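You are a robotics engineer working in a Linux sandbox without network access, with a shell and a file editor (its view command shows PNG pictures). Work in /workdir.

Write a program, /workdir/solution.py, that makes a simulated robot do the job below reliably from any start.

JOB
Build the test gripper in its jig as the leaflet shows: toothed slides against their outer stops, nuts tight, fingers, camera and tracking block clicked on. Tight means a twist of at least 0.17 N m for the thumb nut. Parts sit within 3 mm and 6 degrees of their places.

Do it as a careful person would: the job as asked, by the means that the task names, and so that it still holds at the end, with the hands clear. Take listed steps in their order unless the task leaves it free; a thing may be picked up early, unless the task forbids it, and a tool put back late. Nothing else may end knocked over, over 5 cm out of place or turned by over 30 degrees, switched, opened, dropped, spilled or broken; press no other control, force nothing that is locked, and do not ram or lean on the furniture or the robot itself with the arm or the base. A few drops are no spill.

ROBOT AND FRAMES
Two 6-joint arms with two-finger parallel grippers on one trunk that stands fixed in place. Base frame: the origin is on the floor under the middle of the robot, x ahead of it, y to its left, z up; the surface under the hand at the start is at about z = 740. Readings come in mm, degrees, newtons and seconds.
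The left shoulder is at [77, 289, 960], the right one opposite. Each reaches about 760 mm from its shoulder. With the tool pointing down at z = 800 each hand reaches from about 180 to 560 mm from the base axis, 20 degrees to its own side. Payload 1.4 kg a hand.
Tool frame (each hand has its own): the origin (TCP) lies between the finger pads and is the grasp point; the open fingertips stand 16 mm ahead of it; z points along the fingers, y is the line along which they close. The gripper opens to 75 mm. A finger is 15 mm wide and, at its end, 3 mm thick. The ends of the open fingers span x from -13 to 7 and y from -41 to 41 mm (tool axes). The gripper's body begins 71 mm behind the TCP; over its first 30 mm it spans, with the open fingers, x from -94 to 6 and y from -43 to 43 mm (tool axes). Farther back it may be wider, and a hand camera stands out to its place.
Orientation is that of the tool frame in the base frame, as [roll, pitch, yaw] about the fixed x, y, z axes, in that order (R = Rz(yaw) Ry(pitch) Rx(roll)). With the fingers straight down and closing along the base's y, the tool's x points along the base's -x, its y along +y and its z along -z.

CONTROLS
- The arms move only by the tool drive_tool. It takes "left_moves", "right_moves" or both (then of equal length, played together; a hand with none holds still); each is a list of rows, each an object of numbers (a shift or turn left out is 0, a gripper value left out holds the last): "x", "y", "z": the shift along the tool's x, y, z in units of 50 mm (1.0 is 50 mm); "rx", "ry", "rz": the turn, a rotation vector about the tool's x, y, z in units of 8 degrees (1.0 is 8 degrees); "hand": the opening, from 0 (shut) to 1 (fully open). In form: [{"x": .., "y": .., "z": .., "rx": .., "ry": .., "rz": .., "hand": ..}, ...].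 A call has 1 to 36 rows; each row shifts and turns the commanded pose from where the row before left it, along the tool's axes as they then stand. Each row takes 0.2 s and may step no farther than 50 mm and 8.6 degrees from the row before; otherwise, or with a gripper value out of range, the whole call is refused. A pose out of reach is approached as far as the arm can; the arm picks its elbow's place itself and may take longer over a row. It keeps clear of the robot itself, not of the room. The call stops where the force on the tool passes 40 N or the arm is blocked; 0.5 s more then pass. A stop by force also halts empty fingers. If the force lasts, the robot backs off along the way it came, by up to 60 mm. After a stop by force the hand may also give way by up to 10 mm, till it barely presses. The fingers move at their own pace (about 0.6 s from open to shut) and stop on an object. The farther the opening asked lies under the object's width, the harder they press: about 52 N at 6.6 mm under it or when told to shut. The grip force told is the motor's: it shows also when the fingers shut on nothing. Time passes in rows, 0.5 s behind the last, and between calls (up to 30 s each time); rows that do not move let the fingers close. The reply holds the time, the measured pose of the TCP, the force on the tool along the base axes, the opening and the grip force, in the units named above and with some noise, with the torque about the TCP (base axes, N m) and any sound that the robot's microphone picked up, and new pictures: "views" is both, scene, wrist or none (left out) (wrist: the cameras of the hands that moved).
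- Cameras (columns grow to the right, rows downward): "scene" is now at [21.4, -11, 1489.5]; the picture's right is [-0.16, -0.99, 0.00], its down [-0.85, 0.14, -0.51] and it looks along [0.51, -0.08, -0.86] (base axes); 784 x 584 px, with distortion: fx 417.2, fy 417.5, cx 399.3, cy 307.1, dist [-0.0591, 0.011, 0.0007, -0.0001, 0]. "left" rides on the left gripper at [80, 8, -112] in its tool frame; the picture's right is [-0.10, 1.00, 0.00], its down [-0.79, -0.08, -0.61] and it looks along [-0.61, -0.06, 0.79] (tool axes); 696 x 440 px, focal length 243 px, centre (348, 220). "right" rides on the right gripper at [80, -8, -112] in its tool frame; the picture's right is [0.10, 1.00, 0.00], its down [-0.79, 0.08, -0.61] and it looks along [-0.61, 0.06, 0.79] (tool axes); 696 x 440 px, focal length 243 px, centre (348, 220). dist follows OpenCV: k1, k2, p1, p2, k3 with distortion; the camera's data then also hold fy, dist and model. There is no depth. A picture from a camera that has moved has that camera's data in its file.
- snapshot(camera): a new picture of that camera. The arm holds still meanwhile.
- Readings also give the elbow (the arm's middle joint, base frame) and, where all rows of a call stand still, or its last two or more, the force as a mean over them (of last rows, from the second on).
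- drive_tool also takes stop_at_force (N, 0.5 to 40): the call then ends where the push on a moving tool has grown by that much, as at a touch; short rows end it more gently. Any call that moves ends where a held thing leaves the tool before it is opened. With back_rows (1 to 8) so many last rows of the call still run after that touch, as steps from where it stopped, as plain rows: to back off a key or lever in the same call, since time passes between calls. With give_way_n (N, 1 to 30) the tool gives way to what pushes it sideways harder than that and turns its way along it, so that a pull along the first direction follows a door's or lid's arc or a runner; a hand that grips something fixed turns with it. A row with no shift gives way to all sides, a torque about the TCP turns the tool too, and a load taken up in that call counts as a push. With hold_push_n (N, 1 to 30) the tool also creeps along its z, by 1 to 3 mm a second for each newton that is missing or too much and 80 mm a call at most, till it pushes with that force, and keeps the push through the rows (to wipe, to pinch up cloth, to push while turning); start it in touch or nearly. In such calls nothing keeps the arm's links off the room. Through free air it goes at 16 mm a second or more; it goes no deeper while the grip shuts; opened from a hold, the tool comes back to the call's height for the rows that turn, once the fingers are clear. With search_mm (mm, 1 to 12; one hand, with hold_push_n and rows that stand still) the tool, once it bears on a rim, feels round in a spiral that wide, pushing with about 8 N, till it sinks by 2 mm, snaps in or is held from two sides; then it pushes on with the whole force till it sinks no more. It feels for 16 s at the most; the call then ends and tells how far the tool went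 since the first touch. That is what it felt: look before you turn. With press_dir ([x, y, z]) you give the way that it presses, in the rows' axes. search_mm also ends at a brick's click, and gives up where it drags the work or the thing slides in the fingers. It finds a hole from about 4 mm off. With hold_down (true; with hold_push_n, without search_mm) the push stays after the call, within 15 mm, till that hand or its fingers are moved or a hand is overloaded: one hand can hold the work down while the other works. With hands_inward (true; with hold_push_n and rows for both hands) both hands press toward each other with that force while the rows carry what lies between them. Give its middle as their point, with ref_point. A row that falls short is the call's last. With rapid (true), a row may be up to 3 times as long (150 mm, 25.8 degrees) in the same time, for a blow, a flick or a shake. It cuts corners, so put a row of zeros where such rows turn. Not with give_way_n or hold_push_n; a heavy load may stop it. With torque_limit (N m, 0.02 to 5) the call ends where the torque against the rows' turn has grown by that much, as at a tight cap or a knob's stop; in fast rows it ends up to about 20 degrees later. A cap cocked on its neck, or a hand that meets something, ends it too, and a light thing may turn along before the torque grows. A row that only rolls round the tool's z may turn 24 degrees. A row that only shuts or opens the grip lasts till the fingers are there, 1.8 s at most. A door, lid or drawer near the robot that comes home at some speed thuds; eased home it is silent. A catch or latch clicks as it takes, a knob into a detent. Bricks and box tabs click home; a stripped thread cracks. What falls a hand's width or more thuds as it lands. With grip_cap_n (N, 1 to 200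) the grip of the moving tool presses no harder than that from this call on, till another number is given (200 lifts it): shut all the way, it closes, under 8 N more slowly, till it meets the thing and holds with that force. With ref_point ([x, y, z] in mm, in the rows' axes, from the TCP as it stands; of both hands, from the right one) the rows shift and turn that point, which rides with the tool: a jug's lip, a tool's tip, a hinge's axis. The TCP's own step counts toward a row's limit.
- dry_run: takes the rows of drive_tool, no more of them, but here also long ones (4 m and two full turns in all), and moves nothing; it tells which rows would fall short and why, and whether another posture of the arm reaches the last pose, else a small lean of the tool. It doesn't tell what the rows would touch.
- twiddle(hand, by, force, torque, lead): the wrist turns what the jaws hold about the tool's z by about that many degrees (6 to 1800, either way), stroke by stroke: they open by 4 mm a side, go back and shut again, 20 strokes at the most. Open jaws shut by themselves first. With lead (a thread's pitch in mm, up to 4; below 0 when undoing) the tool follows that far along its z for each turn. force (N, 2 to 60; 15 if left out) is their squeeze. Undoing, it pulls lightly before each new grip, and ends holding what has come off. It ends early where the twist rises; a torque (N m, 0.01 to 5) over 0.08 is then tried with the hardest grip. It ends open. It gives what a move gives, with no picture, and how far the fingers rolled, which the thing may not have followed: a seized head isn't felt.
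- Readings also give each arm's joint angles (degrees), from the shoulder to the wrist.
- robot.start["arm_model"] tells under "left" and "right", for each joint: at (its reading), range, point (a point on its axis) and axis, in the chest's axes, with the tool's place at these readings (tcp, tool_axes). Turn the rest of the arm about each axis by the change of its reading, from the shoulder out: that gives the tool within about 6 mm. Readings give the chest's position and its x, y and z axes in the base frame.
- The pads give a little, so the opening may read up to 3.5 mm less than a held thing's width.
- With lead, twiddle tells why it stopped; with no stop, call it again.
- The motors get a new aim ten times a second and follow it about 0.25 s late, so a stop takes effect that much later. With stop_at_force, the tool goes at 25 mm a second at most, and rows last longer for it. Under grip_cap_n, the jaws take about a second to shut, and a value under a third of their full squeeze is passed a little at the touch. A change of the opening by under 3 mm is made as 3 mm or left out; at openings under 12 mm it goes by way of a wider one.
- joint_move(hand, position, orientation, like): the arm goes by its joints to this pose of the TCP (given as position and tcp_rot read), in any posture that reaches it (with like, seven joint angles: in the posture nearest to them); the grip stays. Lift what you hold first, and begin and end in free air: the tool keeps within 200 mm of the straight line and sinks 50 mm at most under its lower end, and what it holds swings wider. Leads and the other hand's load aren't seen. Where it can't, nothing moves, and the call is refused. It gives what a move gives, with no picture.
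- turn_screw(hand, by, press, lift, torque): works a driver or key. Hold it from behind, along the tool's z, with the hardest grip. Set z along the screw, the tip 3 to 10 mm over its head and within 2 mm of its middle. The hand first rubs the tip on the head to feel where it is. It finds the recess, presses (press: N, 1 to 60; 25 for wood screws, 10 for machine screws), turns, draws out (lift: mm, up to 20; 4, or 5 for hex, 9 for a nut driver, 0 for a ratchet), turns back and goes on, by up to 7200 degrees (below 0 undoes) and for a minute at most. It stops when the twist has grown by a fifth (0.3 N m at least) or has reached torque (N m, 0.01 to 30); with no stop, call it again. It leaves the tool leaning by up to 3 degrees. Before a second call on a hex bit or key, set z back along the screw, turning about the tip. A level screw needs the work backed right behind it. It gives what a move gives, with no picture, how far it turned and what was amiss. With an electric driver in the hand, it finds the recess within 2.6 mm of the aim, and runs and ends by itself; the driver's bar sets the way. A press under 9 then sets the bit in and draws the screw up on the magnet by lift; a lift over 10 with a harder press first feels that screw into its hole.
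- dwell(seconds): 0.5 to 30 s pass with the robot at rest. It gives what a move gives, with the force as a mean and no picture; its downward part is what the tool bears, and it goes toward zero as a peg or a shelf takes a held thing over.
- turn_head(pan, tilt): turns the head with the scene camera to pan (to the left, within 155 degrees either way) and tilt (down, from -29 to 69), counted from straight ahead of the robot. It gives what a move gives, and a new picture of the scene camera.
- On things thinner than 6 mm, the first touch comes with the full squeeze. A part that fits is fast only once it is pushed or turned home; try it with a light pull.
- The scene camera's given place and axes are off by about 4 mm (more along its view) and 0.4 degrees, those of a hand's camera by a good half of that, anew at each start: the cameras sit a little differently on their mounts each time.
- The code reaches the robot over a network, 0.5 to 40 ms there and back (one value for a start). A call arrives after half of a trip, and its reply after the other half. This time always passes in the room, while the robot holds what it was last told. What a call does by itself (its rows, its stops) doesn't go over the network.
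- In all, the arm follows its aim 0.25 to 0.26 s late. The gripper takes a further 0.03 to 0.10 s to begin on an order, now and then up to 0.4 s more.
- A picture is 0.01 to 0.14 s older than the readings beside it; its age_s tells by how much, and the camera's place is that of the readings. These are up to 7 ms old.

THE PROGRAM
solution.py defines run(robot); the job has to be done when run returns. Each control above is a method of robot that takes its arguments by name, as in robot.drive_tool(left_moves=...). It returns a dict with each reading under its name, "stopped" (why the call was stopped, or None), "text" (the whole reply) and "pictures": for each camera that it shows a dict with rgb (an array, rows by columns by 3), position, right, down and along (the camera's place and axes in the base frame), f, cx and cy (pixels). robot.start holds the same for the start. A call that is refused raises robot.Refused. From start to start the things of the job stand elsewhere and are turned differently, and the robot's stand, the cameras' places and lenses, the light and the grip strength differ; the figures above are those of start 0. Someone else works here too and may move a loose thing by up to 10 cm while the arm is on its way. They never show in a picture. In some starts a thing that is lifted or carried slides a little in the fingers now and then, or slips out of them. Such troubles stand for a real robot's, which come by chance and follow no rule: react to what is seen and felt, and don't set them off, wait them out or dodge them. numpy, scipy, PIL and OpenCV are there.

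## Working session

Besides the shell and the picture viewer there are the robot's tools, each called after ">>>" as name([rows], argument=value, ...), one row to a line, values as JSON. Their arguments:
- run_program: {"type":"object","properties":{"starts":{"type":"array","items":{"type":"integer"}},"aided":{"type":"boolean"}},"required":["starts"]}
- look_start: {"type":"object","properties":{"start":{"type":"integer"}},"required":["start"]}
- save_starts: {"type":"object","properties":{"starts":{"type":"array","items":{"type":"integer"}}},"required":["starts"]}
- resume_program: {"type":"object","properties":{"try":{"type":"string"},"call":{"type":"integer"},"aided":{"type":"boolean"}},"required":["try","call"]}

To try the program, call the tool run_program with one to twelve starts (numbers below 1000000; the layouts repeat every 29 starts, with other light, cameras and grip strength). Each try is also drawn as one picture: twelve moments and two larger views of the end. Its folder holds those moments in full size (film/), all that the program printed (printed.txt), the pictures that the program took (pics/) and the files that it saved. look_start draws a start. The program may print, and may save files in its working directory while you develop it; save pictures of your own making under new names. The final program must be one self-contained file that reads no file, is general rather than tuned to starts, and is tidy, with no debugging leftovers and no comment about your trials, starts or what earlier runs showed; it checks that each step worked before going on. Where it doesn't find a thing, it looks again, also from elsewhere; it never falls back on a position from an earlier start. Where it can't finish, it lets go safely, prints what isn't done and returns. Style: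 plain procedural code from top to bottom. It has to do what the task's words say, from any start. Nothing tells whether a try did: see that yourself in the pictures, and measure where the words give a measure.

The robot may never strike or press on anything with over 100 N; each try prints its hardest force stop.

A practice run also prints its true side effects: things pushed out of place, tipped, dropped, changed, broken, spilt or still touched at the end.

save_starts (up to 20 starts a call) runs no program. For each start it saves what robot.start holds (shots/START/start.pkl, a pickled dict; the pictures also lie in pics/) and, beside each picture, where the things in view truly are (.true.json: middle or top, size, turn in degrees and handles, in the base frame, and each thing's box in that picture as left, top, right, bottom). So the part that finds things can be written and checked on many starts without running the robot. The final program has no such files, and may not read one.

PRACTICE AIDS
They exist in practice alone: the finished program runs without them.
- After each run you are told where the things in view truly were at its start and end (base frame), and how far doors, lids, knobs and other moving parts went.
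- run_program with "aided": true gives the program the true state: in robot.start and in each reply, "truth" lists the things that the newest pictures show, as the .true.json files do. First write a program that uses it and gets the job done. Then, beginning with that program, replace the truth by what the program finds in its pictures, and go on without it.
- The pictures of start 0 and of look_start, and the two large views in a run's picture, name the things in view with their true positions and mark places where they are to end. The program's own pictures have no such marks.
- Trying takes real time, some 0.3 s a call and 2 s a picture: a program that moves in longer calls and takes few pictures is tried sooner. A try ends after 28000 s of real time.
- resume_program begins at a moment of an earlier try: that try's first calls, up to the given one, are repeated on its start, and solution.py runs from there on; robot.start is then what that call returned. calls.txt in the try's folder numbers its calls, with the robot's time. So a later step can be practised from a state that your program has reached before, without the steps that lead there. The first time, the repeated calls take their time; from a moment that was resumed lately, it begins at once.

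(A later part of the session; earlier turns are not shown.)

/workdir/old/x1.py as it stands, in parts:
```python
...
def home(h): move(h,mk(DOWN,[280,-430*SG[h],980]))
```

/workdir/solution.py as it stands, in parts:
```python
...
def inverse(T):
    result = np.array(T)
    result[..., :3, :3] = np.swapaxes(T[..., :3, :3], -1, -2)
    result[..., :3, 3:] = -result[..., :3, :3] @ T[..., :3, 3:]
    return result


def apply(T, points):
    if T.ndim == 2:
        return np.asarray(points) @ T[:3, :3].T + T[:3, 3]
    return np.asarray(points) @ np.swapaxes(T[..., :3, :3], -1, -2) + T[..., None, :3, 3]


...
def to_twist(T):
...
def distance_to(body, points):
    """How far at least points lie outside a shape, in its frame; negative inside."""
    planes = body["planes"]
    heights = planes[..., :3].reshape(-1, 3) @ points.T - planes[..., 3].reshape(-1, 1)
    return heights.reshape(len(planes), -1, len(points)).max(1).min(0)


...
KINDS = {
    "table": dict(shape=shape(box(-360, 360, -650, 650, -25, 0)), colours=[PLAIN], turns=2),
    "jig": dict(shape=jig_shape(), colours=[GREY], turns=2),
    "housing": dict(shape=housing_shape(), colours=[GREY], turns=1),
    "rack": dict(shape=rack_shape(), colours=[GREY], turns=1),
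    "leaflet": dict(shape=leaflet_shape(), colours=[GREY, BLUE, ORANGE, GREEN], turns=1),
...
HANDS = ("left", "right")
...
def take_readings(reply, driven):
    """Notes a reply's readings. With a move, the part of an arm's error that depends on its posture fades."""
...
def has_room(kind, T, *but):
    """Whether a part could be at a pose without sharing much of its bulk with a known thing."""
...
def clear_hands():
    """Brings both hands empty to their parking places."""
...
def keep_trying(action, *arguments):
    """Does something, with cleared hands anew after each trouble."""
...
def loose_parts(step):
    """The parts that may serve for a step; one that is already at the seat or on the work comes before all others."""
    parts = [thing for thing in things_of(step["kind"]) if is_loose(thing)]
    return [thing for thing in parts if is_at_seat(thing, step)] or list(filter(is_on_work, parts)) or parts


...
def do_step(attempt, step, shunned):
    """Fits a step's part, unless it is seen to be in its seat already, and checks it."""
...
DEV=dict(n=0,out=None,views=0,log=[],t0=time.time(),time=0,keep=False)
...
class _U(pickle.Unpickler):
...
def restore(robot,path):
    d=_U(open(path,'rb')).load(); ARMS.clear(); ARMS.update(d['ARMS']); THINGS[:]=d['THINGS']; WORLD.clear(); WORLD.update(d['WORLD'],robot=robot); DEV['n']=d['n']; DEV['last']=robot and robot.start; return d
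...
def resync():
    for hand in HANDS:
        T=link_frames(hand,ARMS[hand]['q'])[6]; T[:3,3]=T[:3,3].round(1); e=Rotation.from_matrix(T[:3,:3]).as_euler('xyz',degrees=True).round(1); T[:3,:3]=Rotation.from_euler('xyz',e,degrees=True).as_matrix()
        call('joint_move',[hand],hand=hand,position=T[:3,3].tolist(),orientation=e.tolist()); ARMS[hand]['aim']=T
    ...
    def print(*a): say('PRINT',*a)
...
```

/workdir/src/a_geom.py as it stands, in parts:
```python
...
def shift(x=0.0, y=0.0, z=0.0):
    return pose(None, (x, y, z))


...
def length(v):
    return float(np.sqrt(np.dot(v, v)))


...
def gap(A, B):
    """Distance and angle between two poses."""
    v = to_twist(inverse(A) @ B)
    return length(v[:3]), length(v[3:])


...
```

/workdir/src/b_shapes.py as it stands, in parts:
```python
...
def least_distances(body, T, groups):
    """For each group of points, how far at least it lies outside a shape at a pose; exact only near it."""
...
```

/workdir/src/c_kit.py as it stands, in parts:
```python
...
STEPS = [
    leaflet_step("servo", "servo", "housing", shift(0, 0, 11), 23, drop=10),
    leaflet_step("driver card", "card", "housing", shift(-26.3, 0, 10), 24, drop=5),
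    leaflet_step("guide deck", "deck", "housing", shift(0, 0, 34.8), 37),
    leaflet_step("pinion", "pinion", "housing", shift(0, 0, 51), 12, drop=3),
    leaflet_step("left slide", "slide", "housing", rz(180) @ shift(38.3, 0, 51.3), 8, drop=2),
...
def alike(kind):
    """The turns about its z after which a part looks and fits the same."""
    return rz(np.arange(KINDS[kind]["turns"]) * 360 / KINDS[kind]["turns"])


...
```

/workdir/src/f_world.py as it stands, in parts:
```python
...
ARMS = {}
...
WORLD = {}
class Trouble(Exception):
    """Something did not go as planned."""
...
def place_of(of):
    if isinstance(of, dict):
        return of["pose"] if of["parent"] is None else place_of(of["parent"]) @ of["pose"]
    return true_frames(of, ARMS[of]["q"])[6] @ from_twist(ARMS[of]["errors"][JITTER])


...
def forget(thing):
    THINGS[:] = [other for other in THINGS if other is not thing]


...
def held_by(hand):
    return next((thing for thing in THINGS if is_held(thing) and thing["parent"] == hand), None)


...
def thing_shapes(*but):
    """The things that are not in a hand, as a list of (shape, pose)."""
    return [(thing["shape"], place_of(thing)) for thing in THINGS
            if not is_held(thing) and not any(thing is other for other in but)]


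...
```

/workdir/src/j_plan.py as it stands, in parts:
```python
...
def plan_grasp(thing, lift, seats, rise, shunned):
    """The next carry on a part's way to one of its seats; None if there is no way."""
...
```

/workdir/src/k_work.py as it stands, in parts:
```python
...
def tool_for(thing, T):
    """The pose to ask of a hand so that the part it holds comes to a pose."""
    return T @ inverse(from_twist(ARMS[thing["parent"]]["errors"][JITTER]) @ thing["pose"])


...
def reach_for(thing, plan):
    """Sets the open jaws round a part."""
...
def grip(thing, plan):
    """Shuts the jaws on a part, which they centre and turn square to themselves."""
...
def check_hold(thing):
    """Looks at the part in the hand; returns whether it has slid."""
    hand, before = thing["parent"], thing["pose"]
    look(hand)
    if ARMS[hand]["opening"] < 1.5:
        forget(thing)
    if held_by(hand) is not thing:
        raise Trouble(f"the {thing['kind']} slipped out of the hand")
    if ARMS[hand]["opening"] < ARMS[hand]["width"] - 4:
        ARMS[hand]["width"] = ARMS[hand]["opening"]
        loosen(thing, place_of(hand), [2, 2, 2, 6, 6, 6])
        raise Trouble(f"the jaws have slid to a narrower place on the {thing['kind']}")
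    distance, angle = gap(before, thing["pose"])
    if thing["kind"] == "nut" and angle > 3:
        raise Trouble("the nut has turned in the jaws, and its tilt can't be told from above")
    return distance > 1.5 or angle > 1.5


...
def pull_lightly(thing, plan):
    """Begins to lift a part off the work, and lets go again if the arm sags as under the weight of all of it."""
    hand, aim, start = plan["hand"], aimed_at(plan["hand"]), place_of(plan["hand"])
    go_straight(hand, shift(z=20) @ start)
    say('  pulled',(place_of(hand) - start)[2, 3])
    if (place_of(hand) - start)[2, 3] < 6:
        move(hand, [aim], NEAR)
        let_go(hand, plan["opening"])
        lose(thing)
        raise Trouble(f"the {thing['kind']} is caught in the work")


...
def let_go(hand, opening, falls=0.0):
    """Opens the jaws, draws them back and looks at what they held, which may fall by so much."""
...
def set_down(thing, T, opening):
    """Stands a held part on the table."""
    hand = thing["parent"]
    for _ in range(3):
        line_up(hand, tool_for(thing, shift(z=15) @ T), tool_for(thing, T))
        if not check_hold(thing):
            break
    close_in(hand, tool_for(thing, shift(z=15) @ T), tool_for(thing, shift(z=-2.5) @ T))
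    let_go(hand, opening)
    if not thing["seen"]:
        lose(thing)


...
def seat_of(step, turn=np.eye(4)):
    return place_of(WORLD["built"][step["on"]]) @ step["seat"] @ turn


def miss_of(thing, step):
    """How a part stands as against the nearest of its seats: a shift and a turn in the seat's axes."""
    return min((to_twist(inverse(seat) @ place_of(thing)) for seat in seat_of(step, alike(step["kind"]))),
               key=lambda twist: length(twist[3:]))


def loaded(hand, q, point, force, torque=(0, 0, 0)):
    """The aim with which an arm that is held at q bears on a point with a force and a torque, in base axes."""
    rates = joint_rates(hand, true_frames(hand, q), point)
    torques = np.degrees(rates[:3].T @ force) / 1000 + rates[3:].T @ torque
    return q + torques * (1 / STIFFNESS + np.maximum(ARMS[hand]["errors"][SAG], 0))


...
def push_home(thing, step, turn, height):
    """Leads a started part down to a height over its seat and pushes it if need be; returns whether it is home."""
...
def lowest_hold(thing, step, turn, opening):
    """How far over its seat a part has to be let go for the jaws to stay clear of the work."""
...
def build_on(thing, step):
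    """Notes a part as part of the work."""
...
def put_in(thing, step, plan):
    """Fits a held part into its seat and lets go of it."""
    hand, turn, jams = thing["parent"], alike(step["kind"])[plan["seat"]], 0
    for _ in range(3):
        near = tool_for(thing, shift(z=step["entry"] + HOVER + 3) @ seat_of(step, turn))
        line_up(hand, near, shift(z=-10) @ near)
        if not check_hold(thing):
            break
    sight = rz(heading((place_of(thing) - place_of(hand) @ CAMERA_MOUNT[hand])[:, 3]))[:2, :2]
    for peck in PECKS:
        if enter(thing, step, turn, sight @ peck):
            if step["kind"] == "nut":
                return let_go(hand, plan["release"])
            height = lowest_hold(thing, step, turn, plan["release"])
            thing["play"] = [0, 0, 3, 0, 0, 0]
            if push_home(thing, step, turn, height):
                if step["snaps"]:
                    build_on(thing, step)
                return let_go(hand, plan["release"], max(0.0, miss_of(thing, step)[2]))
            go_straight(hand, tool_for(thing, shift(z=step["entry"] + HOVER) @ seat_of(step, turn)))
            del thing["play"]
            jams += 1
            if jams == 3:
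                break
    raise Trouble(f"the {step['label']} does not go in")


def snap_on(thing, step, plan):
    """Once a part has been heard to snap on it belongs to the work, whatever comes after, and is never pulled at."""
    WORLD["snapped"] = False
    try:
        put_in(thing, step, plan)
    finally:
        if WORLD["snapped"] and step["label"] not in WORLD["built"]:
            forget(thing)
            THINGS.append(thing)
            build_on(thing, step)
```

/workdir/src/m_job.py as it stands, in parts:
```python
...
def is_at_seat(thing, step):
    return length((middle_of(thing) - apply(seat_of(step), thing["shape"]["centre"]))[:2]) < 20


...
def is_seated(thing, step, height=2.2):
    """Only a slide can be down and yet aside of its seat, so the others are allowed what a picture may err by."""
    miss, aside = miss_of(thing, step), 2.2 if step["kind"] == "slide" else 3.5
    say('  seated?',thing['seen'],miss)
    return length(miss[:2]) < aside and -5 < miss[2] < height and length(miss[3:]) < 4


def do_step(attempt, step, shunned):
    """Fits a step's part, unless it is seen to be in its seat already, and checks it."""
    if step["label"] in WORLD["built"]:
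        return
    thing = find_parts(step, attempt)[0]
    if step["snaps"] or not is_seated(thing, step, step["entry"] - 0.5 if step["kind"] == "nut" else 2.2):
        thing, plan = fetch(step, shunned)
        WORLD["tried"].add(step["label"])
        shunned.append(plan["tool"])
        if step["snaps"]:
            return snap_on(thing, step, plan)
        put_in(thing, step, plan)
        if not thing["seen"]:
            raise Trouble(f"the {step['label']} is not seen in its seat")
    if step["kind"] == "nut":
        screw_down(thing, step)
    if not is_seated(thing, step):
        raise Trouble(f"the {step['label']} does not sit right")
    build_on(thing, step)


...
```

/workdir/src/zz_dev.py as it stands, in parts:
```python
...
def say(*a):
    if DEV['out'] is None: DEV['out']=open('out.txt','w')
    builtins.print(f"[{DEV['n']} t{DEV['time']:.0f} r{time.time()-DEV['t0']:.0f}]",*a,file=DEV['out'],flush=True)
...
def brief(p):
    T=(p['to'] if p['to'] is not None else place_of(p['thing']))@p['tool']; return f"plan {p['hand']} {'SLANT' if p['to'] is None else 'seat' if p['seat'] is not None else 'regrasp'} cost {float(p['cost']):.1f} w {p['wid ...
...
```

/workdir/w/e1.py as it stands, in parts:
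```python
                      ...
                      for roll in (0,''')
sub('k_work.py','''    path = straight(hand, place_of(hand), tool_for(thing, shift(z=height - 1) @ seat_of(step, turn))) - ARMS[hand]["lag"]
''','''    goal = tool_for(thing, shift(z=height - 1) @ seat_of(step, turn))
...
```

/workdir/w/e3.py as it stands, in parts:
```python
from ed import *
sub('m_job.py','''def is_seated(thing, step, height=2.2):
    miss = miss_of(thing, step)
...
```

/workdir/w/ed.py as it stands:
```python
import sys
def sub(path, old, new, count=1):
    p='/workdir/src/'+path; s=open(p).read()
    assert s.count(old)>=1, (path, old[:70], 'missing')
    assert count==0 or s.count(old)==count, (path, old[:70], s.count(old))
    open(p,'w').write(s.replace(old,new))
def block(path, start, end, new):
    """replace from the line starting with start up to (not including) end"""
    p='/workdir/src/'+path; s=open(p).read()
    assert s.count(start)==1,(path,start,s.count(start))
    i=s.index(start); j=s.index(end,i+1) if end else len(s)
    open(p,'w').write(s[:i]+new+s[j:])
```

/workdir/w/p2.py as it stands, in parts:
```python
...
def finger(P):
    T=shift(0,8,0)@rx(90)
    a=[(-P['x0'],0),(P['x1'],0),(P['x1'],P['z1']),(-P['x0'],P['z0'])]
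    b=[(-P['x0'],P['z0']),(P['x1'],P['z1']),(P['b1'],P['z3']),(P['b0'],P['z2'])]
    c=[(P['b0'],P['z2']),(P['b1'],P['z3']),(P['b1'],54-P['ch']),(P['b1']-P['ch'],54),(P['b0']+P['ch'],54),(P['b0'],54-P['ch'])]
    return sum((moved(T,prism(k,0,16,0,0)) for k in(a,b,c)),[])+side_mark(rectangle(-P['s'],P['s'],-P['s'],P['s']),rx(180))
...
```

```bash
cd /workdir; grep -n "def is_new\|def find_fallen\|def fit_fallen\|def take_stock" src/*.py; sed -n '/^def is_new/,$p' src/i_look.py | head -5; cat src/i_look.py
```

```text
src/i_look.py:211:def take_stock(patience=2):
src/i_look.py:230:def find_fallen(kind, attempt):
# ---------------------------------------------------------------------------
# Looking: choosing where a hand camera goes, and keeping the list of things up to date
# ---------------------------------------------------------------------------

SIGHT_TURNS = np.array([rz(azimuth) @ ry(90 + slope) @ rz(roll) for azimuth in range(0, 360, 15)
                        for slope in (12, 24, 38, 52, 66, 80) for roll in range(0, 360, 20)])


def snapshot(camera):
    return dict(make_view(call("snapshot", camera=camera)["pictures"][camera]), camera=camera)


def play_of(thing):
    """The covariance by which a thing may have slid since it was last seen. Between the jaws it sinks and swings."""
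    if not is_held(thing) or "play" in thing:
        return doubt_about(thing, np.eye(4), thing.get("play", np.zeros(6)))
    sinking = np.r_[place_of(thing["parent"])[2, :3] * [3, 0, 3], 0, 0, 0]
    A = adjoint(inverse(thing["pose"]) @ shift(z=6))
    return A @ (variance([1, 0.3, 1, 0.5, 6, 0.5]) + np.outer(sinking, sinking)) @ A.T


def measure(view, thing):
    """Takes in where a picture shows a thing. Returns True if it is there, False if not, None if it can't be told."""
    fit, play = fit_located(view, thing["shape"], located(thing)), play_of(thing)
    enough = enough_of(thing["kind"])

    def is_good(fit):
        return fit and fit["met"] > enough and fit["surprise"] < 35

    thing["met"] = fit["met"] if fit else 0.0
    if not fit:
        return None
    slid = fit_located(view, thing["shape"], located(thing), play) if play.any() else None
    if (is_good(slid) and slid["met"] > fit["met"] + 0.05 + 0.014 * length(slid["twist"])
            and likelihood(slid, play) > likelihood(slid) + 2):
        say('   SLID',thing['kind'],slid['twist'],round(fit['met'],2),round(slid['met'],2))
        WORLD["cov"][thing["slot"], thing["slot"]] += play
        fit, thing["met"] = slid, slid["met"]
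    if is_good(fit):
        take_in(fit)
        return True
    fill, shown = colour_fill(view, thing["kind"], place_of(thing))
    return False if shown > 0.5 and (fit["met"] < enough - 0.12 or fill < 0.25) else None


def look(camera):
    """A new picture, in which the known things are measured. Loose parts that are plainly gone are forgotten.
    A false fit spoils those that follow it, so where some fail, they are made again in another order."""
    view = snapshot(camera)
    back = inverse(camera_located(view)[0])
    ahead = []
    for thing in THINGS:
        seen = apply(back, middle_of(thing))
        thing.update(seen=None, range=length(seen))
        near = camera == "scene" or thing["range"] < 250 + 2 * thing["shape"]["reach"]
        if near and seen[2] > 0 and thing["kind"] not in ("table", "leaflet"):
            ahead.append(thing)
    before, passes = belief(), []
    for order in (lambda thing: (thing["kind"] != "housing", -thing["shape"]["reach"]),
                  lambda thing: (not is_loose(thing), thing["range"])):
        believe(*before)
        results = [(thing, measure(view, thing)) for thing in sorted(ahead, key=order)]
        passes.append((sum(thing["met"] for thing in ahead), results, belief()))
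        if camera == "scene" or all(seen or not thing["met"] for thing, seen in results):
            break
    _, results, best = max(passes, key=lambda outcome: outcome[0])
    DEV['ms']=[f"{t['kind'][:4]}{'' if r else '?' if r is None else '!'}{t['met']*100:.0f}" for t,r in results if t['met'] and (camera!='scene' or not r)]+[str([round(p[0],2) for p in passes])]*(len(passes)>1)
    believe(*best)
    for thing, seen in results:
        thing["seen"] = seen
        if seen is False:
            lose(thing)
    return view


def go_and_look(hand, target, cost, distances=(130, 165, 200, 240, 290)):
    """Looks at a point from the free viewpoint of least cost(sight directions, distances, joint readings)."""
    mount = CAMERA_MOUNT[hand] @ from_twist(ARMS[hand]["errors"][MOUNT])
    eyes = np.vstack([shift(*target) @ SIGHT_TURNS @ shift(z=-distance) for distance in distances])
    eyes, tools = np.vstack([eyes, eyes]), np.vstack([eyes @ rx(-aside) @ inverse(mount) for aside in (14, 27)])
    q = joints_for(hand, tools) - ARMS[hand]["errors"][ZERO]
    usable = np.flatnonzero(joint_room(q) > 6)
    usable = usable[apply(tools[usable], HAND_CORNERS)[..., 2].min(1) > TABLE + 35]
    usable = usable[trunk_room(hand, q[usable]) > 5]
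    around, tries = surroundings(hand), 0
    sight_lines = eyes[:, None, :3, 3] + np.linspace(0, 0.75, 6)[:, None] * (target - eyes[:, None, :3, 3])
    for body, T in around[1][bool(held_by(OTHER[hand])):]:
        usable = usable[least_distances(body, T, apply(tools[usable], HAND_CORNERS)) > 40]
        usable = usable[least_distances(body, T, sight_lines[usable]) > 5]
    eyes, tools, q = eyes[usable], tools[usable], q[usable]
    costs = cost(eyes[:, :3, 2], np.linalg.norm(eyes[:, :3, 3] - target, axis=1), q)
    for i in np.argsort(costs + 0.05 * np.abs(q - ARMS[hand]["q"]).max(1))[:600]:
        reading = readings_for(hand, tools[i])
        short_of_it = np.array([[0, 0, length(eyes[i][:3, 3] - target) - 30]])
        if (joint_room(reading) > 3 and room_at(hand, reading, around, None, 25.0) > 20
                and not hidden(short_of_it, seen_from(eyes[i], thing_shapes() + around[1]), 4.0)[0]):
            path, tries = free_path(hand, reading, None), tries + 1
            if path:
                move(hand, path, TRAVEL)
                return look(hand)
            if tries > 5:
                break
    raise Trouble(f"the {hand} camera found no place to look from")


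def sight_cost(azimuth, slope, distance=150):
    """Prefers to look along an azimuth, sloping down so far, from about a distance."""
    way = (rz(azimuth) @ ry(slope))[:3, 0]
    return lambda sights, distances, q: angle_between(sights, way) + 0.2 * np.abs(distances - distance)


def hand_for(point):
    return "left" if point[1] > 0 else "right"


def bearing(hand, point):
    return heading(point - shoulder(hand))


def find_workplace():
    """Finds the table, the leaflet, the jig with the housing, and the rack in the head camera's picture."""
    view = snapshot("scene")
    THINGS.clear()

    def settle(thing):
        fit = fit_located(view, thing["shape"], located(thing))
        if not fit or fit["met"] < 0.22:
            raise Trouble(f"the {thing['kind']} was not found")
        thing["pose"] = thing["pose"] @ from_twist(fit["twist"] * [1, 1, 0, 0, 0, 1])

    settle(add_thing("table", shift(630, 0, TABLE), [25, 60, 0.01, 0.01, 0.01, 0.7]))
    settle(find_fixture(view, "leaflet", 130))
    jig = find_fixture(view, "jig", 30)
    WORLD["housing"] = add_thing("housing", np.eye(4), [0.5, 0.5, 0.1, 0.1, 0.1, 0.5], jig)
    WORLD["built"] = dict(housing=WORLD["housing"])
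    for thing in (WORLD["housing"], jig):
        if not measure(view, thing):
            raise Trouble(f"the {thing['kind']} was not found")
    rack = find_fixture(view, "rack", 30)
    if not measure(view, rack):
        settle(rack)
    note_clutter(view)


def measure_mount(view):
    """Takes in where a hand camera sits, from the open jaws in its picture."""
    T, rates = relative(camera_located(view), located(view["camera"]))
    fit = fit_edges(view, OPEN_JAWS, T, rates @ WORLD["cov"] @ rates.T, [])
    if not fit or fit["met"] < 0.5:
        return False
    take_in(dict(fit, rates=rates, floor=variance([0.2, 0.2, 0.4, 0.3, 0.3, 0.3])))
    return True


def calibrate(hand):
    """Learns an arm's reading errors by looking at the housing from postures that differ widely."""
    target, postures, mounted = middle_of(WORLD["housing"]), [], measure_mount(snapshot(hand))

    def cost(sights, distances, q):
        novelty = np.min([np.linalg.norm(q - other, axis=1) for other in postures], 0) if postures else 0
        return angle_between(sights, -UP) * (0.2 if postures else 1) - novelty + 3 * np.maximum(20 - joint_room(q), 0)

    for attempt in range(12):
        view = go_and_look(hand, target, cost, (170, 210) if postures else (260 + 10 * attempt,))
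        mounted = mounted or measure_mount(view)
        if WORLD["housing"]["seen"]:
            postures.append(ARMS[hand]["q"])
        if len(postures) == 6 and mounted:
            return park(hand)
    raise Trouble(f"the {hand} camera does not see the housing where it should be")


def note_clutter(view):
    """Keeps the arms off whatever stands on the table and is not known."""
    patches, WORLD["clutter"] = strays(view), []
    for patch in patches:
        feet = np.vstack([on_level(view, patch["pixels"], TABLE + z)[:, :2] for z in (8, 0.3 * np.sqrt(patch["area"]))])
        corners = cv2.boxPoints(cv2.minAreaRect(feet.astype(np.float32))).astype(float)
        height = min(75.0, 20 + 1.2 * np.sqrt(patch["area"]))
        body = shape(prism(corners[ConvexHull(corners).vertices] - patch["place"][:2], 0, height))
        WORLD["clutter"].append((body, shift(*patch["place"][:2], TABLE)))
    return patches


def identify(view, places):
    """Recognises the patches that a hand camera sees whole and from near, close to one of the places."""
    eye = camera_located(view)[0][:3, 3]
    covered = cv2.dilate((colours(view) == HIDDEN).astype(np.uint8), np.ones((3, 3), np.uint8))
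    tried = []
    while True:
        patch = next((patch for patch in strays(view) if patch["area"] > 200 and length(patch["place"] - eye) < 300
                      and any(length(patch["place"] - place) < 45 for place in places)
                      and all(length(patch["place"] - place) > 3 for place in tried)
                      and in_picture(view, patch["pixels"], 2).all()
                      and covered[patch["pixels"][:, 1], patch["pixels"][:, 0]].mean() < 0.02), None)
        if patch is None:
            return
        tried.append(patch["place"])
        thing = recognise(view, patch)
        if thing and not measure(view, thing):
            forget(thing)


def examine(place, attempt, slope=62):
    """Looks at a place from above, from another side with each attempt."""
    hand = hand_for(place)
    park(OTHER[hand])
    return go_and_look(hand, place, sight_cost(bearing(hand, place) + (0, 60, -60)[attempt % 3], slope, 190))


def take_stock(patience=2):
    """Compares the head camera's picture with what is known, and has so many close looks at each thing that is not."""
    for hand in HANDS:
        park(hand)
    scene = look("scene")
    WORLD["picture"] = scene["rgb"]
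    while True:
        places = [patch["place"] for patch in note_clutter(scene)]
        WORLD["examined"] = [old for old in WORLD["examined"] if any(length(old - place) < 20 for place in places)]
        looks = [(sum(length(place - old) < 20 for old in WORLD["examined"]), place) for place in places]
        looks = [(count, place) for count, place in looks if count < patience]
        if not looks:
            return
        count, place = min(looks, key=lambda pair: (hand_for(pair[1]), pair[0], pair[1][1]))
        WORLD["examined"].append(place)
        with contextlib.suppress(Trouble):
            identify(examine(place, count), places)


def find_fallen(kind, attempt):
    """Seeks a part that may lie anyhow on the work or on another thing: two views choose its pose, a third tests it."""
    for hand in HANDS:
        park(hand)
    scene = look("scene")
    for place in changed_places(scene, kind)[:3 + attempt]:
        fits = [dict(place=T, score=0) for T in shift(*place) @ tumbled_poses(kind)]
        for side, spread in enumerate(([6, 6, 6, 9, 9, 9], [3, 3, 3, 5, 5, 5])):
            view = examine(place, attempt + side, 48)
            pairs = [(old["score"], fit_guess(view, kind, old["place"], spread)) for old in fits]
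            fits = [dict(fit, score=score + fit["merit"] + colour_fill(view, kind, fit["place"])[0] / 2
                         - tone_error(view, kind, fit["pose"])) for score, fit in pairs if fit]
            fits = [fit for fit in sorted(fits, key=lambda fit: -fit["score"]) if has_room(kind, fit["place"])][:20]
            say('  fallen',place,[(round(f['met'],2),round(f['score'],2),f['place'][:3,2].round(1)) for f in fits[:4]])
        if fits:
            thing = add_part(fits[0], [3, 3, 3, 5, 5, 5])
            if measure(view, thing):
                view = examine(middle_of(thing), attempt + 2, 48)
                say('  FOUND fallen?',thing['seen'],middle_of(thing),thing['met'],place_of(thing)[2,:3])
                coloured = "faint" in KINDS[kind] or colour_fill(view, kind, place_of(thing))[0] > 0.4
                if thing["seen"] and coloured and has_room(kind, place_of(thing), thing):
                    note_clutter(scene)
                    return
            forget(thing)


def find_card():
    """The card stands in the rack, where the head camera can't tell it from its holder."""
    card = add_thing("card", place_of(things_of("rack")[0]) @ CARD_IN_RACK, [1.5, 1.5, 1, 4, 5, 2])
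    place, hand = middle_of(card), hand_for(middle_of(card))
    park(OTHER[hand])
    for turn in (-40, 40, 0):
        go_and_look(hand, place, sight_cost(turn, 45))
        if card["seen"] is not None:
            return
    forget(card)


def find_slide(side, attempt):
    """A knock may have moved a slide far along its guide, so it is sought all along that."""
    slide = WORLD["built"][side + " slide"]
    loosen(slide, place_of(slide), [8, 0, 0, 0, 0, 0])
    examine(apply(place_of(slide), 20 * UP), attempt, 48)


def find_bore(pinion):
    """The teeth leave three ways open in which the pinion's square bore may lie; a look into it tells which."""
    for attempt in range(3):
        place, up = middle_of(pinion), place_of(pinion)[:3, 2]
        hand = hand_for(place)
        park(OTHER[hand])
        view = go_and_look(hand, place, lambda sights, distances, q: (
            np.abs(wrap(angle_between(sights, up), 180)) + 0.2 * np.abs(distances - 130 - 35 * attempt)))
        T = inverse(camera_located(view)[0]) @ place_of(pinion)
        x, y = np.meshgrid(*[np.linspace(-6, 6, 61)] * 2)
        face = lifted(np.c_[x.ravel(), y.ravel()], 18.5 if T[:3, 2] @ T[:3, 3] < 0 else 0.5)
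        light = sample(view["smooth"], project(view, apply(T, face))).mean(-1).reshape(x.shape)
        along_y, along_x = np.gradient(np.log(light + 15))
        slopes = (along_x + 1j * along_y)[np.hypot(x, y) < 5.3]
        squareness = np.average(np.exp(4j * np.angle(slopes)), weights=np.abs(slopes) ** 1.5 + 1e-9)
        say('  bore',pinion['seen'],abs(squareness),np.degrees(np.angle(squareness)) / 4)
        if pinion["seen"] and abs(squareness) > 0.3:
            pinion["pose"] = pinion["pose"] @ rz(30 * round(np.degrees(np.angle(squareness)) / 120))
            return
```

View /workdir/w/a.png

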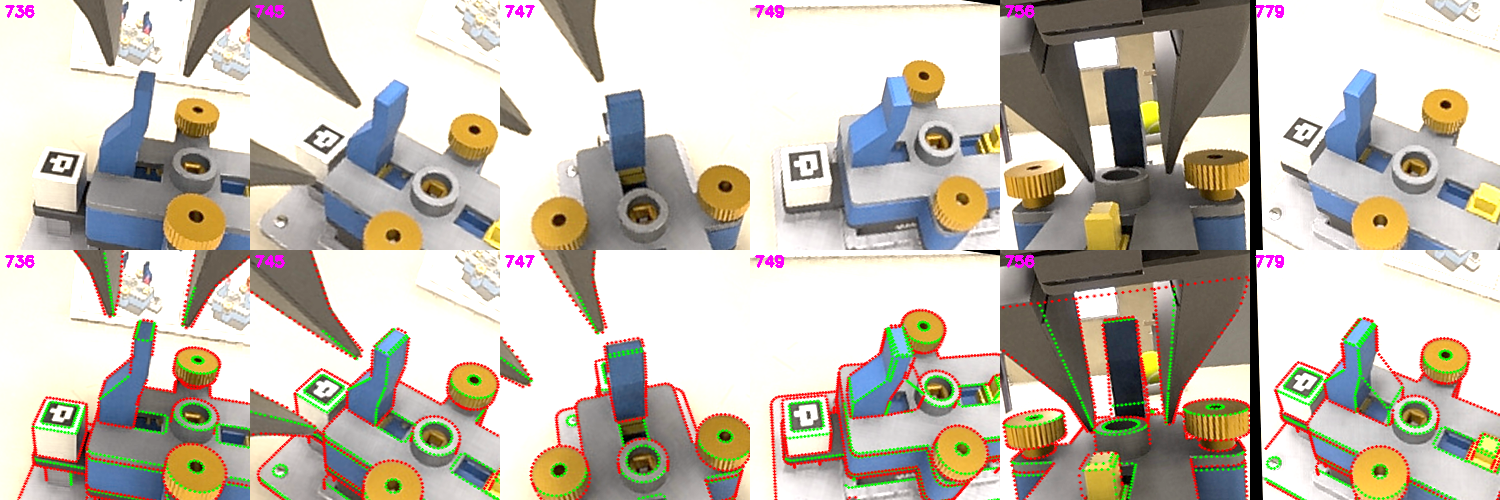

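```bash
cd /workdir; grep -n "def has_room" -A22 src/*.py; grep -n "def changed_places" -A32 src/*.py; grep -n "def surplus" -A8 src/*.py;  grep -n "def distances\|def least_distances\|def clearance\|def shape(" -A16 src/b_shapes.py; grep -n '"finger"\|finger=\|tip=' src/c_kit.py; grep -n "FINGER\b" -A8 src/c_kit.py | head -40
```

```text
src/g_find.py:203:def has_room(kind, T, *but):
src/g_find.py-204-    """Whether a part could be at a pose without sharing much of its bulk with a known thing."""
src/g_find.py-205-    body = KINDS[kind]["shape"]
src/g_find.py-206-    grid = body["centre"] + body["reach"] * np.mgrid[-1:1:16j, -1:1:16j, -1:1:16j].reshape(3, -1).T
src/g_find.py-207-    bulk = apply(T, grid[distance_to(body, grid) < 1])
src/g_find.py-208-    depths = [least_distances(other, U, bulk[:, None]) for other, U in thing_shapes(*but)]
src/g_find.py-209-    return np.mean(np.min(depths, 0) < -1.5) < 0.15
src/g_find.py-210-
src/g_find.py-211-
src/g_find.py-212-def recognise(view, patch):
src/g_find.py-213-    """Adds the part that best explains a patch to the known things; None if no part does."""
src/g_find.py-214-    labels, fits = unexplained(view), []
src/g_find.py-215-    for kind, T in guesses_for(view, labels, patch):
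src/g_find.py-216-        beside = clearance([(KINDS[kind]["shape"], T)], thing_shapes(*things_of("table")), 5) < 3
src/g_find.py-217-        spread = PROPPED if beside else LYING
src/g_find.py-218-        fit = fit_guess(view, kind, T, spread)
src/g_find.py-219-        if fit and has_room(kind, fit["place"]):
src/g_find.py-220-            fit.update(spread=spread, overlap=overlap(view, labels, patch, kind, fit["place"]))
src/g_find.py-221-            fit["merit"] += fit["overlap"] - 1.5 * tone_error(view, kind, fit["pose"])
src/g_find.py-222-            fits.append(fit)
src/g_find.py-223-    longest = max([fit["length"] for fit in fits], default=0)
src/g_find.py-224-
src/g_find.py-225-    def unlikely(fit):
src/g_find.py:82:def changed_places(view, kind):
src/g_find.py-83-    """Where something unknown may have come to lie since parts of a kind were first moved, largest change first."""
src/g_find.py-84-    now, then = (np.log(cv2.GaussianBlur(rgb.astype(np.float32), (0, 0), 1.2) + 10)
src/g_find.py-85-                 for rgb in (view["rgb"], WORLD["handled"][kind]))
src/g_find.py-86-    known = [(thing["shape"], place_of(thing)) for thing in THINGS if is_loose(thing) or thing["kind"] == kind]
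src/g_find.py-87-    labels = colours(view)
src/g_find.py-88-    changed = np.abs(now - then - np.median(now - then, (0, 1))).max(2) > 0.12
src/g_find.py-89-    changed &= view["table"] & (labels != HIDDEN) & ~mask_of(view, known, 3)
src/g_find.py-90-    _, parts, stats, middles = cv2.connectedComponentsWithStats(changed.astype(np.uint8))
src/g_find.py-91-    places = []
src/g_find.py-92-    for i in 1 + np.argsort(-stats[1:, cv2.CC_STAT_AREA]):
src/g_find.py-93-        if stats[i, cv2.CC_STAT_AREA] > 15 and (labels[parts == i] != PLAIN).mean() > 0.15:
src/g_find.py-94-            line = on_level(view, middles[i], TABLE + np.arange(130.0, -3, -2)[:, None])
src/g_find.py-95-            room = np.min([distance_to(body, apply(inverse(T), line)) for body, T in thing_shapes()], 0)
src/g_find.py-96-            first, last = np.argmax(room < 9), np.argmax(room <= 0) - 4
src/g_find.py-97-            places += [line[first]] + [line[last]] * int(last > first + 8)
src/g_find.py-98-    return places
src/g_find.py-99-
src/g_find.py-100-
src/g_find.py-101-def colour_fill(view, kind, T):
src/g_find.py-102-    """The share of a thing's unhidden outline that has its colours, and the share that is unhidden."""
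src/g_find.py-103-    body = KINDS[kind]["shape"]
src/g_find.py-104-    seen = inverse(camera_located(view)[0]) @ T
src/g_find.py-105-    pixels = np.argwhere(silhouette(view, [(body, seen)]))
src/g_find.py-106-    if len(pixels) < 8:
src/g_find.py-107-        return 0.0, 0.0
src/g_find.py-108-    pixels = pixels[thinned(len(pixels), 300)]
src/g_find.py-109-    rays = unit(np.c_[(pixels[:, ::-1] - view["centre"]) / view["f"], np.ones(len(pixels))])
src/g_find.py-110-    labels = colours(view)[tuple(pixels.T)]
src/g_find.py-111-    front = rays * (length(apply(seen, body["centre"])) - 0.3 * body["reach"])
src/g_find.py-112-    shown = (labels != HIDDEN) & ~hidden(front, blockers(view, (body, T)), 0.0)
src/g_find.py-113-    inside = in_picture(view, project(view, apply(seen, body["hull"]))).mean()
src/g_find.py-114-    return having(labels[shown], KINDS[kind]["colours"]).sum() / max(shown.sum(), 1), shown.mean() * inside
src/g_find.py:198:def surplus(kind):
src/g_find.py-199-    """How many more parts of a kind are known than the kit has."""
src/g_find.py-200-    return len(things_of(kind)) - sum(step["kind"] == kind for step in STEPS)
src/g_find.py-201-
src/g_find.py-202-
src/g_find.py-203-def has_room(kind, T, *but):
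src/g_find.py-204-    """Whether a part could be at a pose without sharing much of its bulk with a known thing."""
src/g_find.py-205-    body = KINDS[kind]["shape"]
src/g_find.py-206-    grid = body["centre"] + body["reach"] * np.mgrid[-1:1:16j, -1:1:16j, -1:1:16j].reshape(3, -1).T
144:def shape(pieces, filling=None):
145-    """Joins pieces, less the edges at which a face runs on into another piece. A hollow thing names its filling."""
146-    solids = [p for p in pieces if "planes" in p]
147-    kept = []
148-    for piece in pieces:
149-        e = piece["edges"]
150-        keep = np.ones(len(e), bool)
151-        for other in solids:
152-            if other is not piece and "planes" in piece:
153-                for a, b in ((e[:, 6:9], e[:, 9:12]), (e[:, 9:12], e[:, 6:9])):
154-                    probe = e[:, :3] + (e[:, 12:13] + 0.3) * a + np.where(e[:, 13:] == SMOOTH, 0, e[:, 12:13] - 0.1) * b
155-                    keep &= (probe @ other["planes"][:, :3].T - other["planes"][:, 3]).max(1) > 0
156-        kept.append(e[keep])
157-    solids = filling or solids
158-    most = max(len(s["planes"]) for s in solids)
159-    hull = np.vstack([s["hull"] for s in solids])
160-    centre = (hull.min(0) + hull.max(0)) / 2
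--
178:def least_distances(body, T, groups):
179-    """For each group of points, how far at least it lies outside a shape at a pose; exact only near it."""
180-    points = apply(inverse(T), groups)
181-    distances = np.linalg.norm(points - body["centre"], axis=-1) - body["reach"]
182-    near = distances < 50
183-    if near.any():
184-        distances[near] = distance_to(body, points[near])
185-    return distances.min(-1)
186-
187-
188:def clearance(first, second, enough):
189-    """The least distance between two lists of (shape, pose), up to a distance that is enough."""
190-    least = enough
191-    centres = np.array([apply(T, body["centre"]) for body, T in second]).reshape(-1, 3)
192-    reaches = np.array([body["reach"] for body, _ in second])
193-    for body, T in first:
194-        apart = np.linalg.norm(centres - apply(T, body["centre"]), axis=1) - reaches - body["reach"]
195-        for other, U in (second[i] for i in np.flatnonzero(apart < least)):
196-            relative = inverse(U) @ T
197-            for a, b, into in ((body, other, relative), (other, body, inverse(relative))):
198-                points = apply(into, a["probes"])
199-                points = points[np.linalg.norm(points - b["centre"], axis=1) < b["reach"] + max(least, 0)]
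200-                if len(points):
201-                    least = min(least, distance_to(b, points).min())
202-    return least
203-
204-
193:    "finger": dict(shape=finger_shape(), colours=[BLUE], turns=1, lies=True,
223:    leaflet_step("left finger", "finger", "left slide", shift(0, 0, 13.4), 12, free=4, snaps=True),
224:    leaflet_step("right finger", "finger", "right slide", shift(0, 0, 13.4), 12, free=4, snaps=True),
```

```bash
cd /workdir; cat x/_r.py | head -80; cat src/zz_dev.py | head -90; grep CHECKPOINT runs/077_start290000/out.txt | tail -3
```

```text
CASES={125:('063_start125',0),126:('063_start126',1),127:('063_start127',13),130:('063_start130',13),131:('063_start131',11)}; MORE=2
# resume after a drop: CASES start -> (run dir, step)
def run(robot):
    k=int(os.getcwd().split('start')[-1].split('_')[0]); d,first=CASES[k]
    st=restore(robot,f'/workdir/runs/{d}/ck_s{first}.pkl'); n=st['n']
    v=next(v for v in (pickle.load(open(p,'rb')) for p in [f'/workdir/runs/{d}/v{i:04d}.pkl' for i in range(n,n+6)] if os.path.exists(p)) if v['camera']=='scene')
    WORLD['picture']=cv2.imdecode(v['png'],1); step=STEPS[first]
    WORLD['handled'][step['kind']]=WORLD['picture']; WORLD['tried'].add(step['label'])
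    take_readings(robot.start,HANDS); resync()
    def later(attempt,*a):
        if attempt==0: raise Trouble('resumed')
        return do_step(attempt,*a)
    try:
        for step in STEPS[first:first+MORE]:
            checkpoint(f"s{STEPS.index(step)}")
            keep_trying(later if step is STEPS[first] else do_step, step, [])
            say('DONE',step['label'])
        if first+MORE>14:
            for hand in HANDS: keep_trying(draw_out, hand)
        clear_hands()
    except Exception: say(traceback.format_exc())
    say('END')
# ======== development harness (not part of the final program) ========
import builtins, pickle, time, os, sys, traceback
np.set_printoptions(suppress=True,precision=2,linewidth=200,legacy='1.25')
DEV=dict(n=0,out=None,views=0,log=[],t0=time.time(),time=0,keep=False)
def say(*a):
    if DEV['out'] is None: DEV['out']=open('out.txt','w')
    builtins.print(f"[{DEV['n']} t{DEV['time']:.0f} r{time.time()-DEV['t0']:.0f}]",*a,file=DEV['out'],flush=True)
_call=call
def call(control,driven=(),**k):
    r=_call(control,driven,**k); DEV['n']+=1; DEV['time']=r.get('time',DEV['time'])
    if r.get('truth') is not None: DEV['truth']=r['truth']
    extra=[l for l in r['text'].split('\n') if l and not l.startswith(('time','left_','right_','chest','head pan','stops so far')) and 'joints allow a turn' not in l]
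    if control!='snapshot' and (extra or r['stopped']): say('  TEXT',r['stopped'],extra)
    DEV['last']=r
    return r
def state():
    return dict(ARMS=ARMS,THINGS=[{k:v for k,v in t.items()} for t in THINGS] and THINGS,WORLD=dict({k:v for k,v in WORLD.items() if k!='robot'},handled={k:(v if k==list(WORLD['handled'])[-1] else None) for k,v in WORLD['handled'].items()}),n=DEV['n'])
class _P(pickle.Pickler):
    def persistent_id(s,o):
        if isinstance(o,dict) and 'probes' in o:
            return next((k for k in KINDS if KINDS[k]['shape'] is o),None)
class _U(pickle.Unpickler):
    def persistent_load(s,k): return KINDS[k]['shape']
def checkpoint(name,**extra):
    _P(open(f'ck_{name}.pkl','wb')).dump(dict(state(),**extra)); say('CHECKPOINT',name,'call',DEV['n'])
def restore(robot,path):
    d=_U(open(path,'rb')).load(); ARMS.clear(); ARMS.update(d['ARMS']); THINGS[:]=d['THINGS']; WORLD.clear(); WORLD.update(d['WORLD'],robot=robot); DEV['n']=d['n']; DEV['last']=robot and robot.start; return d
_look=look
def look(camera):
    before=list(THINGS); v=_look(camera)
    gone=[t['kind'] for t in before if not any(t is u for u in THINGS)]
    say('  look',camera,' '.join(DEV.pop('ms',[])),('GONE '+str(gone)) if gone else '')
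    DEV['views']+=1
    S=blockers(v); names=[next((k for k in KINDS if KINDS[k]['shape'] is b),None) for b,T in S]
    pickle.dump(dict(camera=camera,C=camera_located(v)[0],told=v['told'],f=v['f'],centre=v['centre'],things=[(n,T) for n,(b,T) in zip(names,S) if n],
        hands={h:(place_of(h),ARMS[h]['opening']) for h in HANDS},png=cv2.imencode('.jpg',v['rgb'],[1,96,cv2.IMWRITE_JPEG_SAMPLING_FACTOR,0x111111])[1]),open(f"v{DEV['n']:04d}.pkl",'wb'))
    return v
_recognise=recognise
def recognise(view,patch):
    t0=time.time(); t=_recognise(view,patch)
    say('  recognise',patch['place'].round(),round(patch['area']),patch['colours'],'->',t and (t['kind'],t['pose'][2,:3].round(2)),round(time.time()-t0,1)); return t
def report():
    for h in HANDS: say(h,'\n',ARMS[h]['errors'][:4])
    for t in THINGS: say(t['kind'],middle_of(t).round(1),round(heading(place_of(t)[:3,0]),1),place_of(t)[2,:3])
def rel(thing,step):
    H=WORLD['housing']; T,rates=relative(located(H),located(thing))
    seat=min(step['seat']@alike(step['kind']),key=lambda S:gap(S,T)[1])
    return f"miss {to_twist(inverse(seat)@T)} sd {np.sqrt(np.diag(rates@WORLD['cov']@rates.T))} F {ARMS[thing['parent']]['force'] if is_held(thing) else ''}"
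def brief(p):
    T=(p['to'] if p['to'] is not None else place_of(p['thing']))@p['tool']; return f"plan {p['hand']} {'SLANT' if p['to'] is None else 'seat' if p['seat'] is not None else 'regrasp'} cost {float(p['cost']):.1f} w {p['width']} {p['opening']} {p.get('release')} grip {p['grip'][:3,3]} tcp {p['tool'][:3,3]} lean {angle_between(T[:3,2],-UP):.0f} q {readings_for(p['hand'],T).round()}"
def resync():
    for hand in HANDS:
        T=link_frames(hand,ARMS[hand]['q'])[6]; T[:3,3]=T[:3,3].round(1); e=Rotation.from_matrix(T[:3,:3]).as_euler('xyz',degrees=True).round(1); T[:3,:3]=Rotation.from_euler('xyz',e,degrees=True).as_matrix()
        call('joint_move',[hand],hand=hand,position=T[:3,3].tolist(),orientation=e.tolist()); ARMS[hand]['aim']=T
if '__file__' not in globals() or 'solution' in __file__:
    def print(*a): say('PRINT',*a)
[697 t1297 r994] CHECKPOINT s12 call 697
[740 t1362 r1035] CHECKPOINT s13 call 740
[764 t1397 r1063] CHECKPOINT s14 call 764
```

```bash
cd /workdir; cp -r src old/src_ctx15
cd w; python3 - <<'E'
from ed import *
sub('k_work.py','''    if (place_of(hand) - start)[2, 3] < 6:''','''    if (place_of(hand) - start)[2, 3] < 9:''')
sub('k_work.py','''def loaded(hand, q, point, force, torque=(0, 0, 0)):''','''def is_stuck(thing):
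    """Whether a part is a rubber tip that is well on a finger. A pull at it would lift all the work out of the jig."""
    misses = [miss_of(thing, step) for step in STEPS
              if thing["kind"] == step["kind"] == "tip" and step["on"] in WORLD["built"]]
    return any(length(miss[:2]) < 5 and -5 < miss[2] < 11 and length(miss[3:]) < 15 for miss in misses)


def loaded(hand, q, point, force, torque=(0, 0, 0)):''')
sub('k_work.py','''    hand = thing["parent"]
    goal = tool_for(thing, shift(z=height - 1) @ seat_of(step, turn))
''','''    hand, thing["play"] = thing["parent"], [0, 0, 3, 0, 0, 0]
    goal = tool_for(thing, shift(z=height - 1) @ seat_of(step, turn))
''')
sub('k_work.py','''            height = lowest_hold(thing, step, turn, plan["release"])
            thing["play"] = [0, 0, 3, 0, 0, 0]
            if push_home(thing, step, turn, height):
                if step["snaps"]:
                    build_on(thing, step)
                return let_go(hand, plan["release"], max(0.0, miss_of(thing, step)[2]))
''','''            if push_home(thing, step, turn, lowest_hold(thing, step, turn, plan["release"])):
                if step["snaps"]:
                    build_on(thing, step)
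                return let_go(hand, plan["release"], max(0.0, miss_of(thing, step)[2]))
            if is_stuck(thing):
                break
''')
sub('k_work.py','''def snap_on(thing, step, plan):''','''def push_on(thing, step, shunned):
    """Takes hold of a part where it has stuck, and pushes it straight and home."""
    turn = min(alike(step["kind"]), key=lambda turn: gap(seat_of(step, turn), place_of(thing))[1])
    plan = plan_grasp(thing, 0, [place_of(thing)], 0, shunned)
    if not plan:
        raise Trouble(f"no way was found to push the {step['label']} on")
    say(step['label'],'PUSH ON',brief(plan))
    shunned.append(plan["tool"])
    reach_for(thing, plan)
    grip(thing, plan)
    push_home(thing, step, turn, 0)
    let_go(plan["hand"], plan["opening"])


def snap_on(thing, step, plan):''')
sub('m_job.py','''    if ARMS[hand]["opening"] < 1.5:
        forget(held_by(hand))
    thing = held_by(hand)
    if not thing and''','''    if held_by(hand) and (ARMS[hand]["opening"] < 1.5 or is_stuck(held_by(hand))):
        forget(held_by(hand))
    thing = held_by(hand)
    if not thing and''')
sub('m_job.py','''    if step["snaps"] or not is_seated(thing, step, step["entry"] - 0.5 if step["kind"] == "nut" else 2.2):
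''','''    if is_at_seat(thing, step) and is_stuck(thing):
        if not is_seated(thing, step):
            push_on(thing, step, shunned)
    elif step["snaps"] or not is_seated(thing, step, step["entry"] - 0.5 if step["kind"] == "nut" else 2.2):
''')
sub('g_find.py','''    """Whether a part could be at a pose without sharing much of its bulk with a known thing."""''','''    """Whether a part could be at a pose without sharing much of its bulk with a known thing, or any with one of its
    kind, whose edges the fit would then have borrowed."""''')
sub('g_find.py','''    depths = [least_distances(other, U, bulk[:, None]) for other, U in thing_shapes(*but)]
    return np.mean(np.min(depths, 0) < -1.5) < 0.15
''','''    others = thing_shapes(*but)
    shared = np.array([least_distances(other, U, bulk[:, None]) < -1.5 for other, U in others])
    return shared.any(0).mean() < 0.15 and shared[[other is body for other, _ in others]].any(0).mean() < 0.03
''')
E
cd ..; grep -n "def thing_shapes" -A5 src/*.py; grep -n "def forget" -A14 src/*.py; grep -n "def lose" -A10 src/*.py;  grep -n "def held_by" -A5 src/*.py; grep -n "has_room" src/*.py; cat build.sh; grep -n "push_home" src/*.py
```

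```text
src/f_world.py:253:def thing_shapes(*but):
src/f_world.py-254-    """The things that are not in a hand, as a list of (shape, pose)."""
src/f_world.py-255-    return [(thing["shape"], place_of(thing)) for thing in THINGS
src/f_world.py-256-            if not is_held(thing) and not any(thing is other for other in but)]
src/f_world.py-257-
src/f_world.py-258-
src/f_world.py:208:def forget(thing):
src/f_world.py-209-    THINGS[:] = [other for other in THINGS if other is not thing]
src/f_world.py-210-
src/f_world.py-211-
src/f_world.py-212-def lose(thing):
src/f_world.py-213-    """Gives up a loose part as known, so that it is sought anew; until then the arms keep off its place."""
src/f_world.py-214-    if any(other is thing for other in THINGS) and is_loose(thing):
src/f_world.py-215-        forget(thing)
src/f_world.py-216-        WORLD["clutter"].append((thing["shape"], thing["pose"]))
src/f_world.py-217-
src/f_world.py-218-
src/f_world.py-219-def hand_over(thing, parent):
src/f_world.py-220-    """Makes a thing ride with another parent from where it is."""
src/f_world.py-221-    T, rates = relative(located(parent), located(thing))
src/f_world.py-222-    change = np.eye(6 * SLOTS)
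src/f_world.py:212:def lose(thing):
src/f_world.py-213-    """Gives up a loose part as known, so that it is sought anew; until then the arms keep off its place."""
src/f_world.py-214-    if any(other is thing for other in THINGS) and is_loose(thing):
src/f_world.py-215-        forget(thing)
src/f_world.py-216-        WORLD["clutter"].append((thing["shape"], thing["pose"]))
src/f_world.py-217-
src/f_world.py-218-
src/f_world.py-219-def hand_over(thing, parent):
src/f_world.py-220-    """Makes a thing ride with another parent from where it is."""
src/f_world.py-221-    T, rates = relative(located(parent), located(thing))
src/f_world.py-222-    change = np.eye(6 * SLOTS)
src/f_world.py:240:def held_by(hand):
src/f_world.py-241-    return next((thing for thing in THINGS if is_held(thing) and thing["parent"] == hand), None)
src/f_world.py-242-
src/f_world.py-243-
src/f_world.py-244-def arm_shapes(hand, q=None, opening=None):
src/f_world.py-245-    """An arm with what it holds, as a list of (shape, pose)."""
src/g_find.py:203:def has_room(kind, T, *but):
src/g_find.py:221:        if fit and has_room(kind, fit["place"]):
src/i_look.py:242:            fits = [fit for fit in sorted(fits, key=lambda fit: -fit["score"]) if has_room(kind, fit["place"])][:20]
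src/i_look.py:250:                if thing["seen"] and coloured and has_room(kind, place_of(thing), thing):
#!/bin/bash
# usage: build.sh [experiment.py]  -> solution.py (dev build when an experiment is given, else the clean final file)
cd /workdir
if [ -n "$1" ]; then cat src/[a-z]_*.py src/zz_dev.py "$1" > solution.py
else cat src/[a-z]_*.py | grep -v -E '^\s*(say\(|DEV\[|checkpoint\(|report\(\))|# DEV$' > solution.py; python3 w/lint.py solution.py; fi
python3 -m py_compile solution.py && wc -l solution.py
src/k_work.py:290:def push_home(thing, step, turn, height):
src/k_work.py:344:            if push_home(thing, step, turn, lowest_hold(thing, step, turn, plan["release"])):
src/k_work.py:368:    push_home(thing, step, turn, 0)
```

```bash
cd /workdir; cat > x/t15.py <<'E'
def run(robot): pass
E
./build.sh x/t15.py; cp solution.py w/sol_t.py; cd w; python3 - <<'E'
import pickle,numpy as np
import sol_t as S
S.DEV['out']=open('/dev/null','w')
S.restore(None,'/workdir/runs/077_start348002/ck_s12.pkl')
for n in (749,779):
    v=pickle.load(open(f'/workdir/runs/077_start348002/v{n:04d}.pkl','rb'))
    F=[v['C']@T for k,T in v['things'] if k=='finger']
    real=S.place_of(S.WORLD['built']['left finger'])
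    rel=S.inverse(F[0])@F[1]
    T=real@rel
    body=S.KINDS['finger']['shape']
    grid = body["centre"] + body["reach"] * np.mgrid[-1:1:16j, -1:1:16j, -1:1:16j].reshape(3, -1).T
    bulk = S.apply(T, grid[S.distance_to(body, grid) < 1])
    print(n,S.to_twist(rel),len(bulk),(S.least_distances(body,real,bulk[:,None])<-1.5).mean(),S.has_room('finger',T))
E
cd ..; cat > x/stuck.py <<'E'
# resume with a tip that is stuck part way
def run(robot):
    d='077_start290000'
    st=restore(robot,f'/workdir/runs/{d}/ck_s14.pkl'); n=st['n']
    step=STEPS[14]
    WORLD['handled'][step['kind']]=WORLD['picture']; WORLD['tried'].add(step['label'])
    for t in loose_parts(step): forget(t)
    take_readings(robot.start,HANDS); resync()
    def later(attempt,*a):
        if attempt==0: raise Trouble('resumed')
        return do_step(attempt,*a)
    try:
        keep_trying(later, step, [])
        say('DONE',step['label'])
        for hand in HANDS: keep_trying(draw_out, hand)
        clear_hands()
    except Exception: say(traceback.format_exc())
    say('END')
E
./build.sh x/stuck.py; sed -n '800,812p' runs/077_start290000/calls.txt | cut -c1-150
```

```text
2979 solution.py
749 [ -17.45   -1.     -0.21    2.19   -1.63 -173.62] 220 0.11818181818181818 False
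779 [ -18.29   -1.1    -0.51   -0.42   -1.24 -179.66] 220 0.1318181818181818 False
2996 solution.py
800 1453.0 s drive_tool
801 1453.0 s snapshot
802 1456.6 s drive_tool
803 1456.6 s snapshot
804 1460.6 s drive_tool
805 1460.6 s snapshot
806 1462.1 s drive_tool
807 1463.8 s drive_tool
808 1463.9 s snapshot
809 1468.8 s drive_tool
810 1468.8 s snapshot
811 1472.6 s drive_tool
812 1472.6 s snapshot
```

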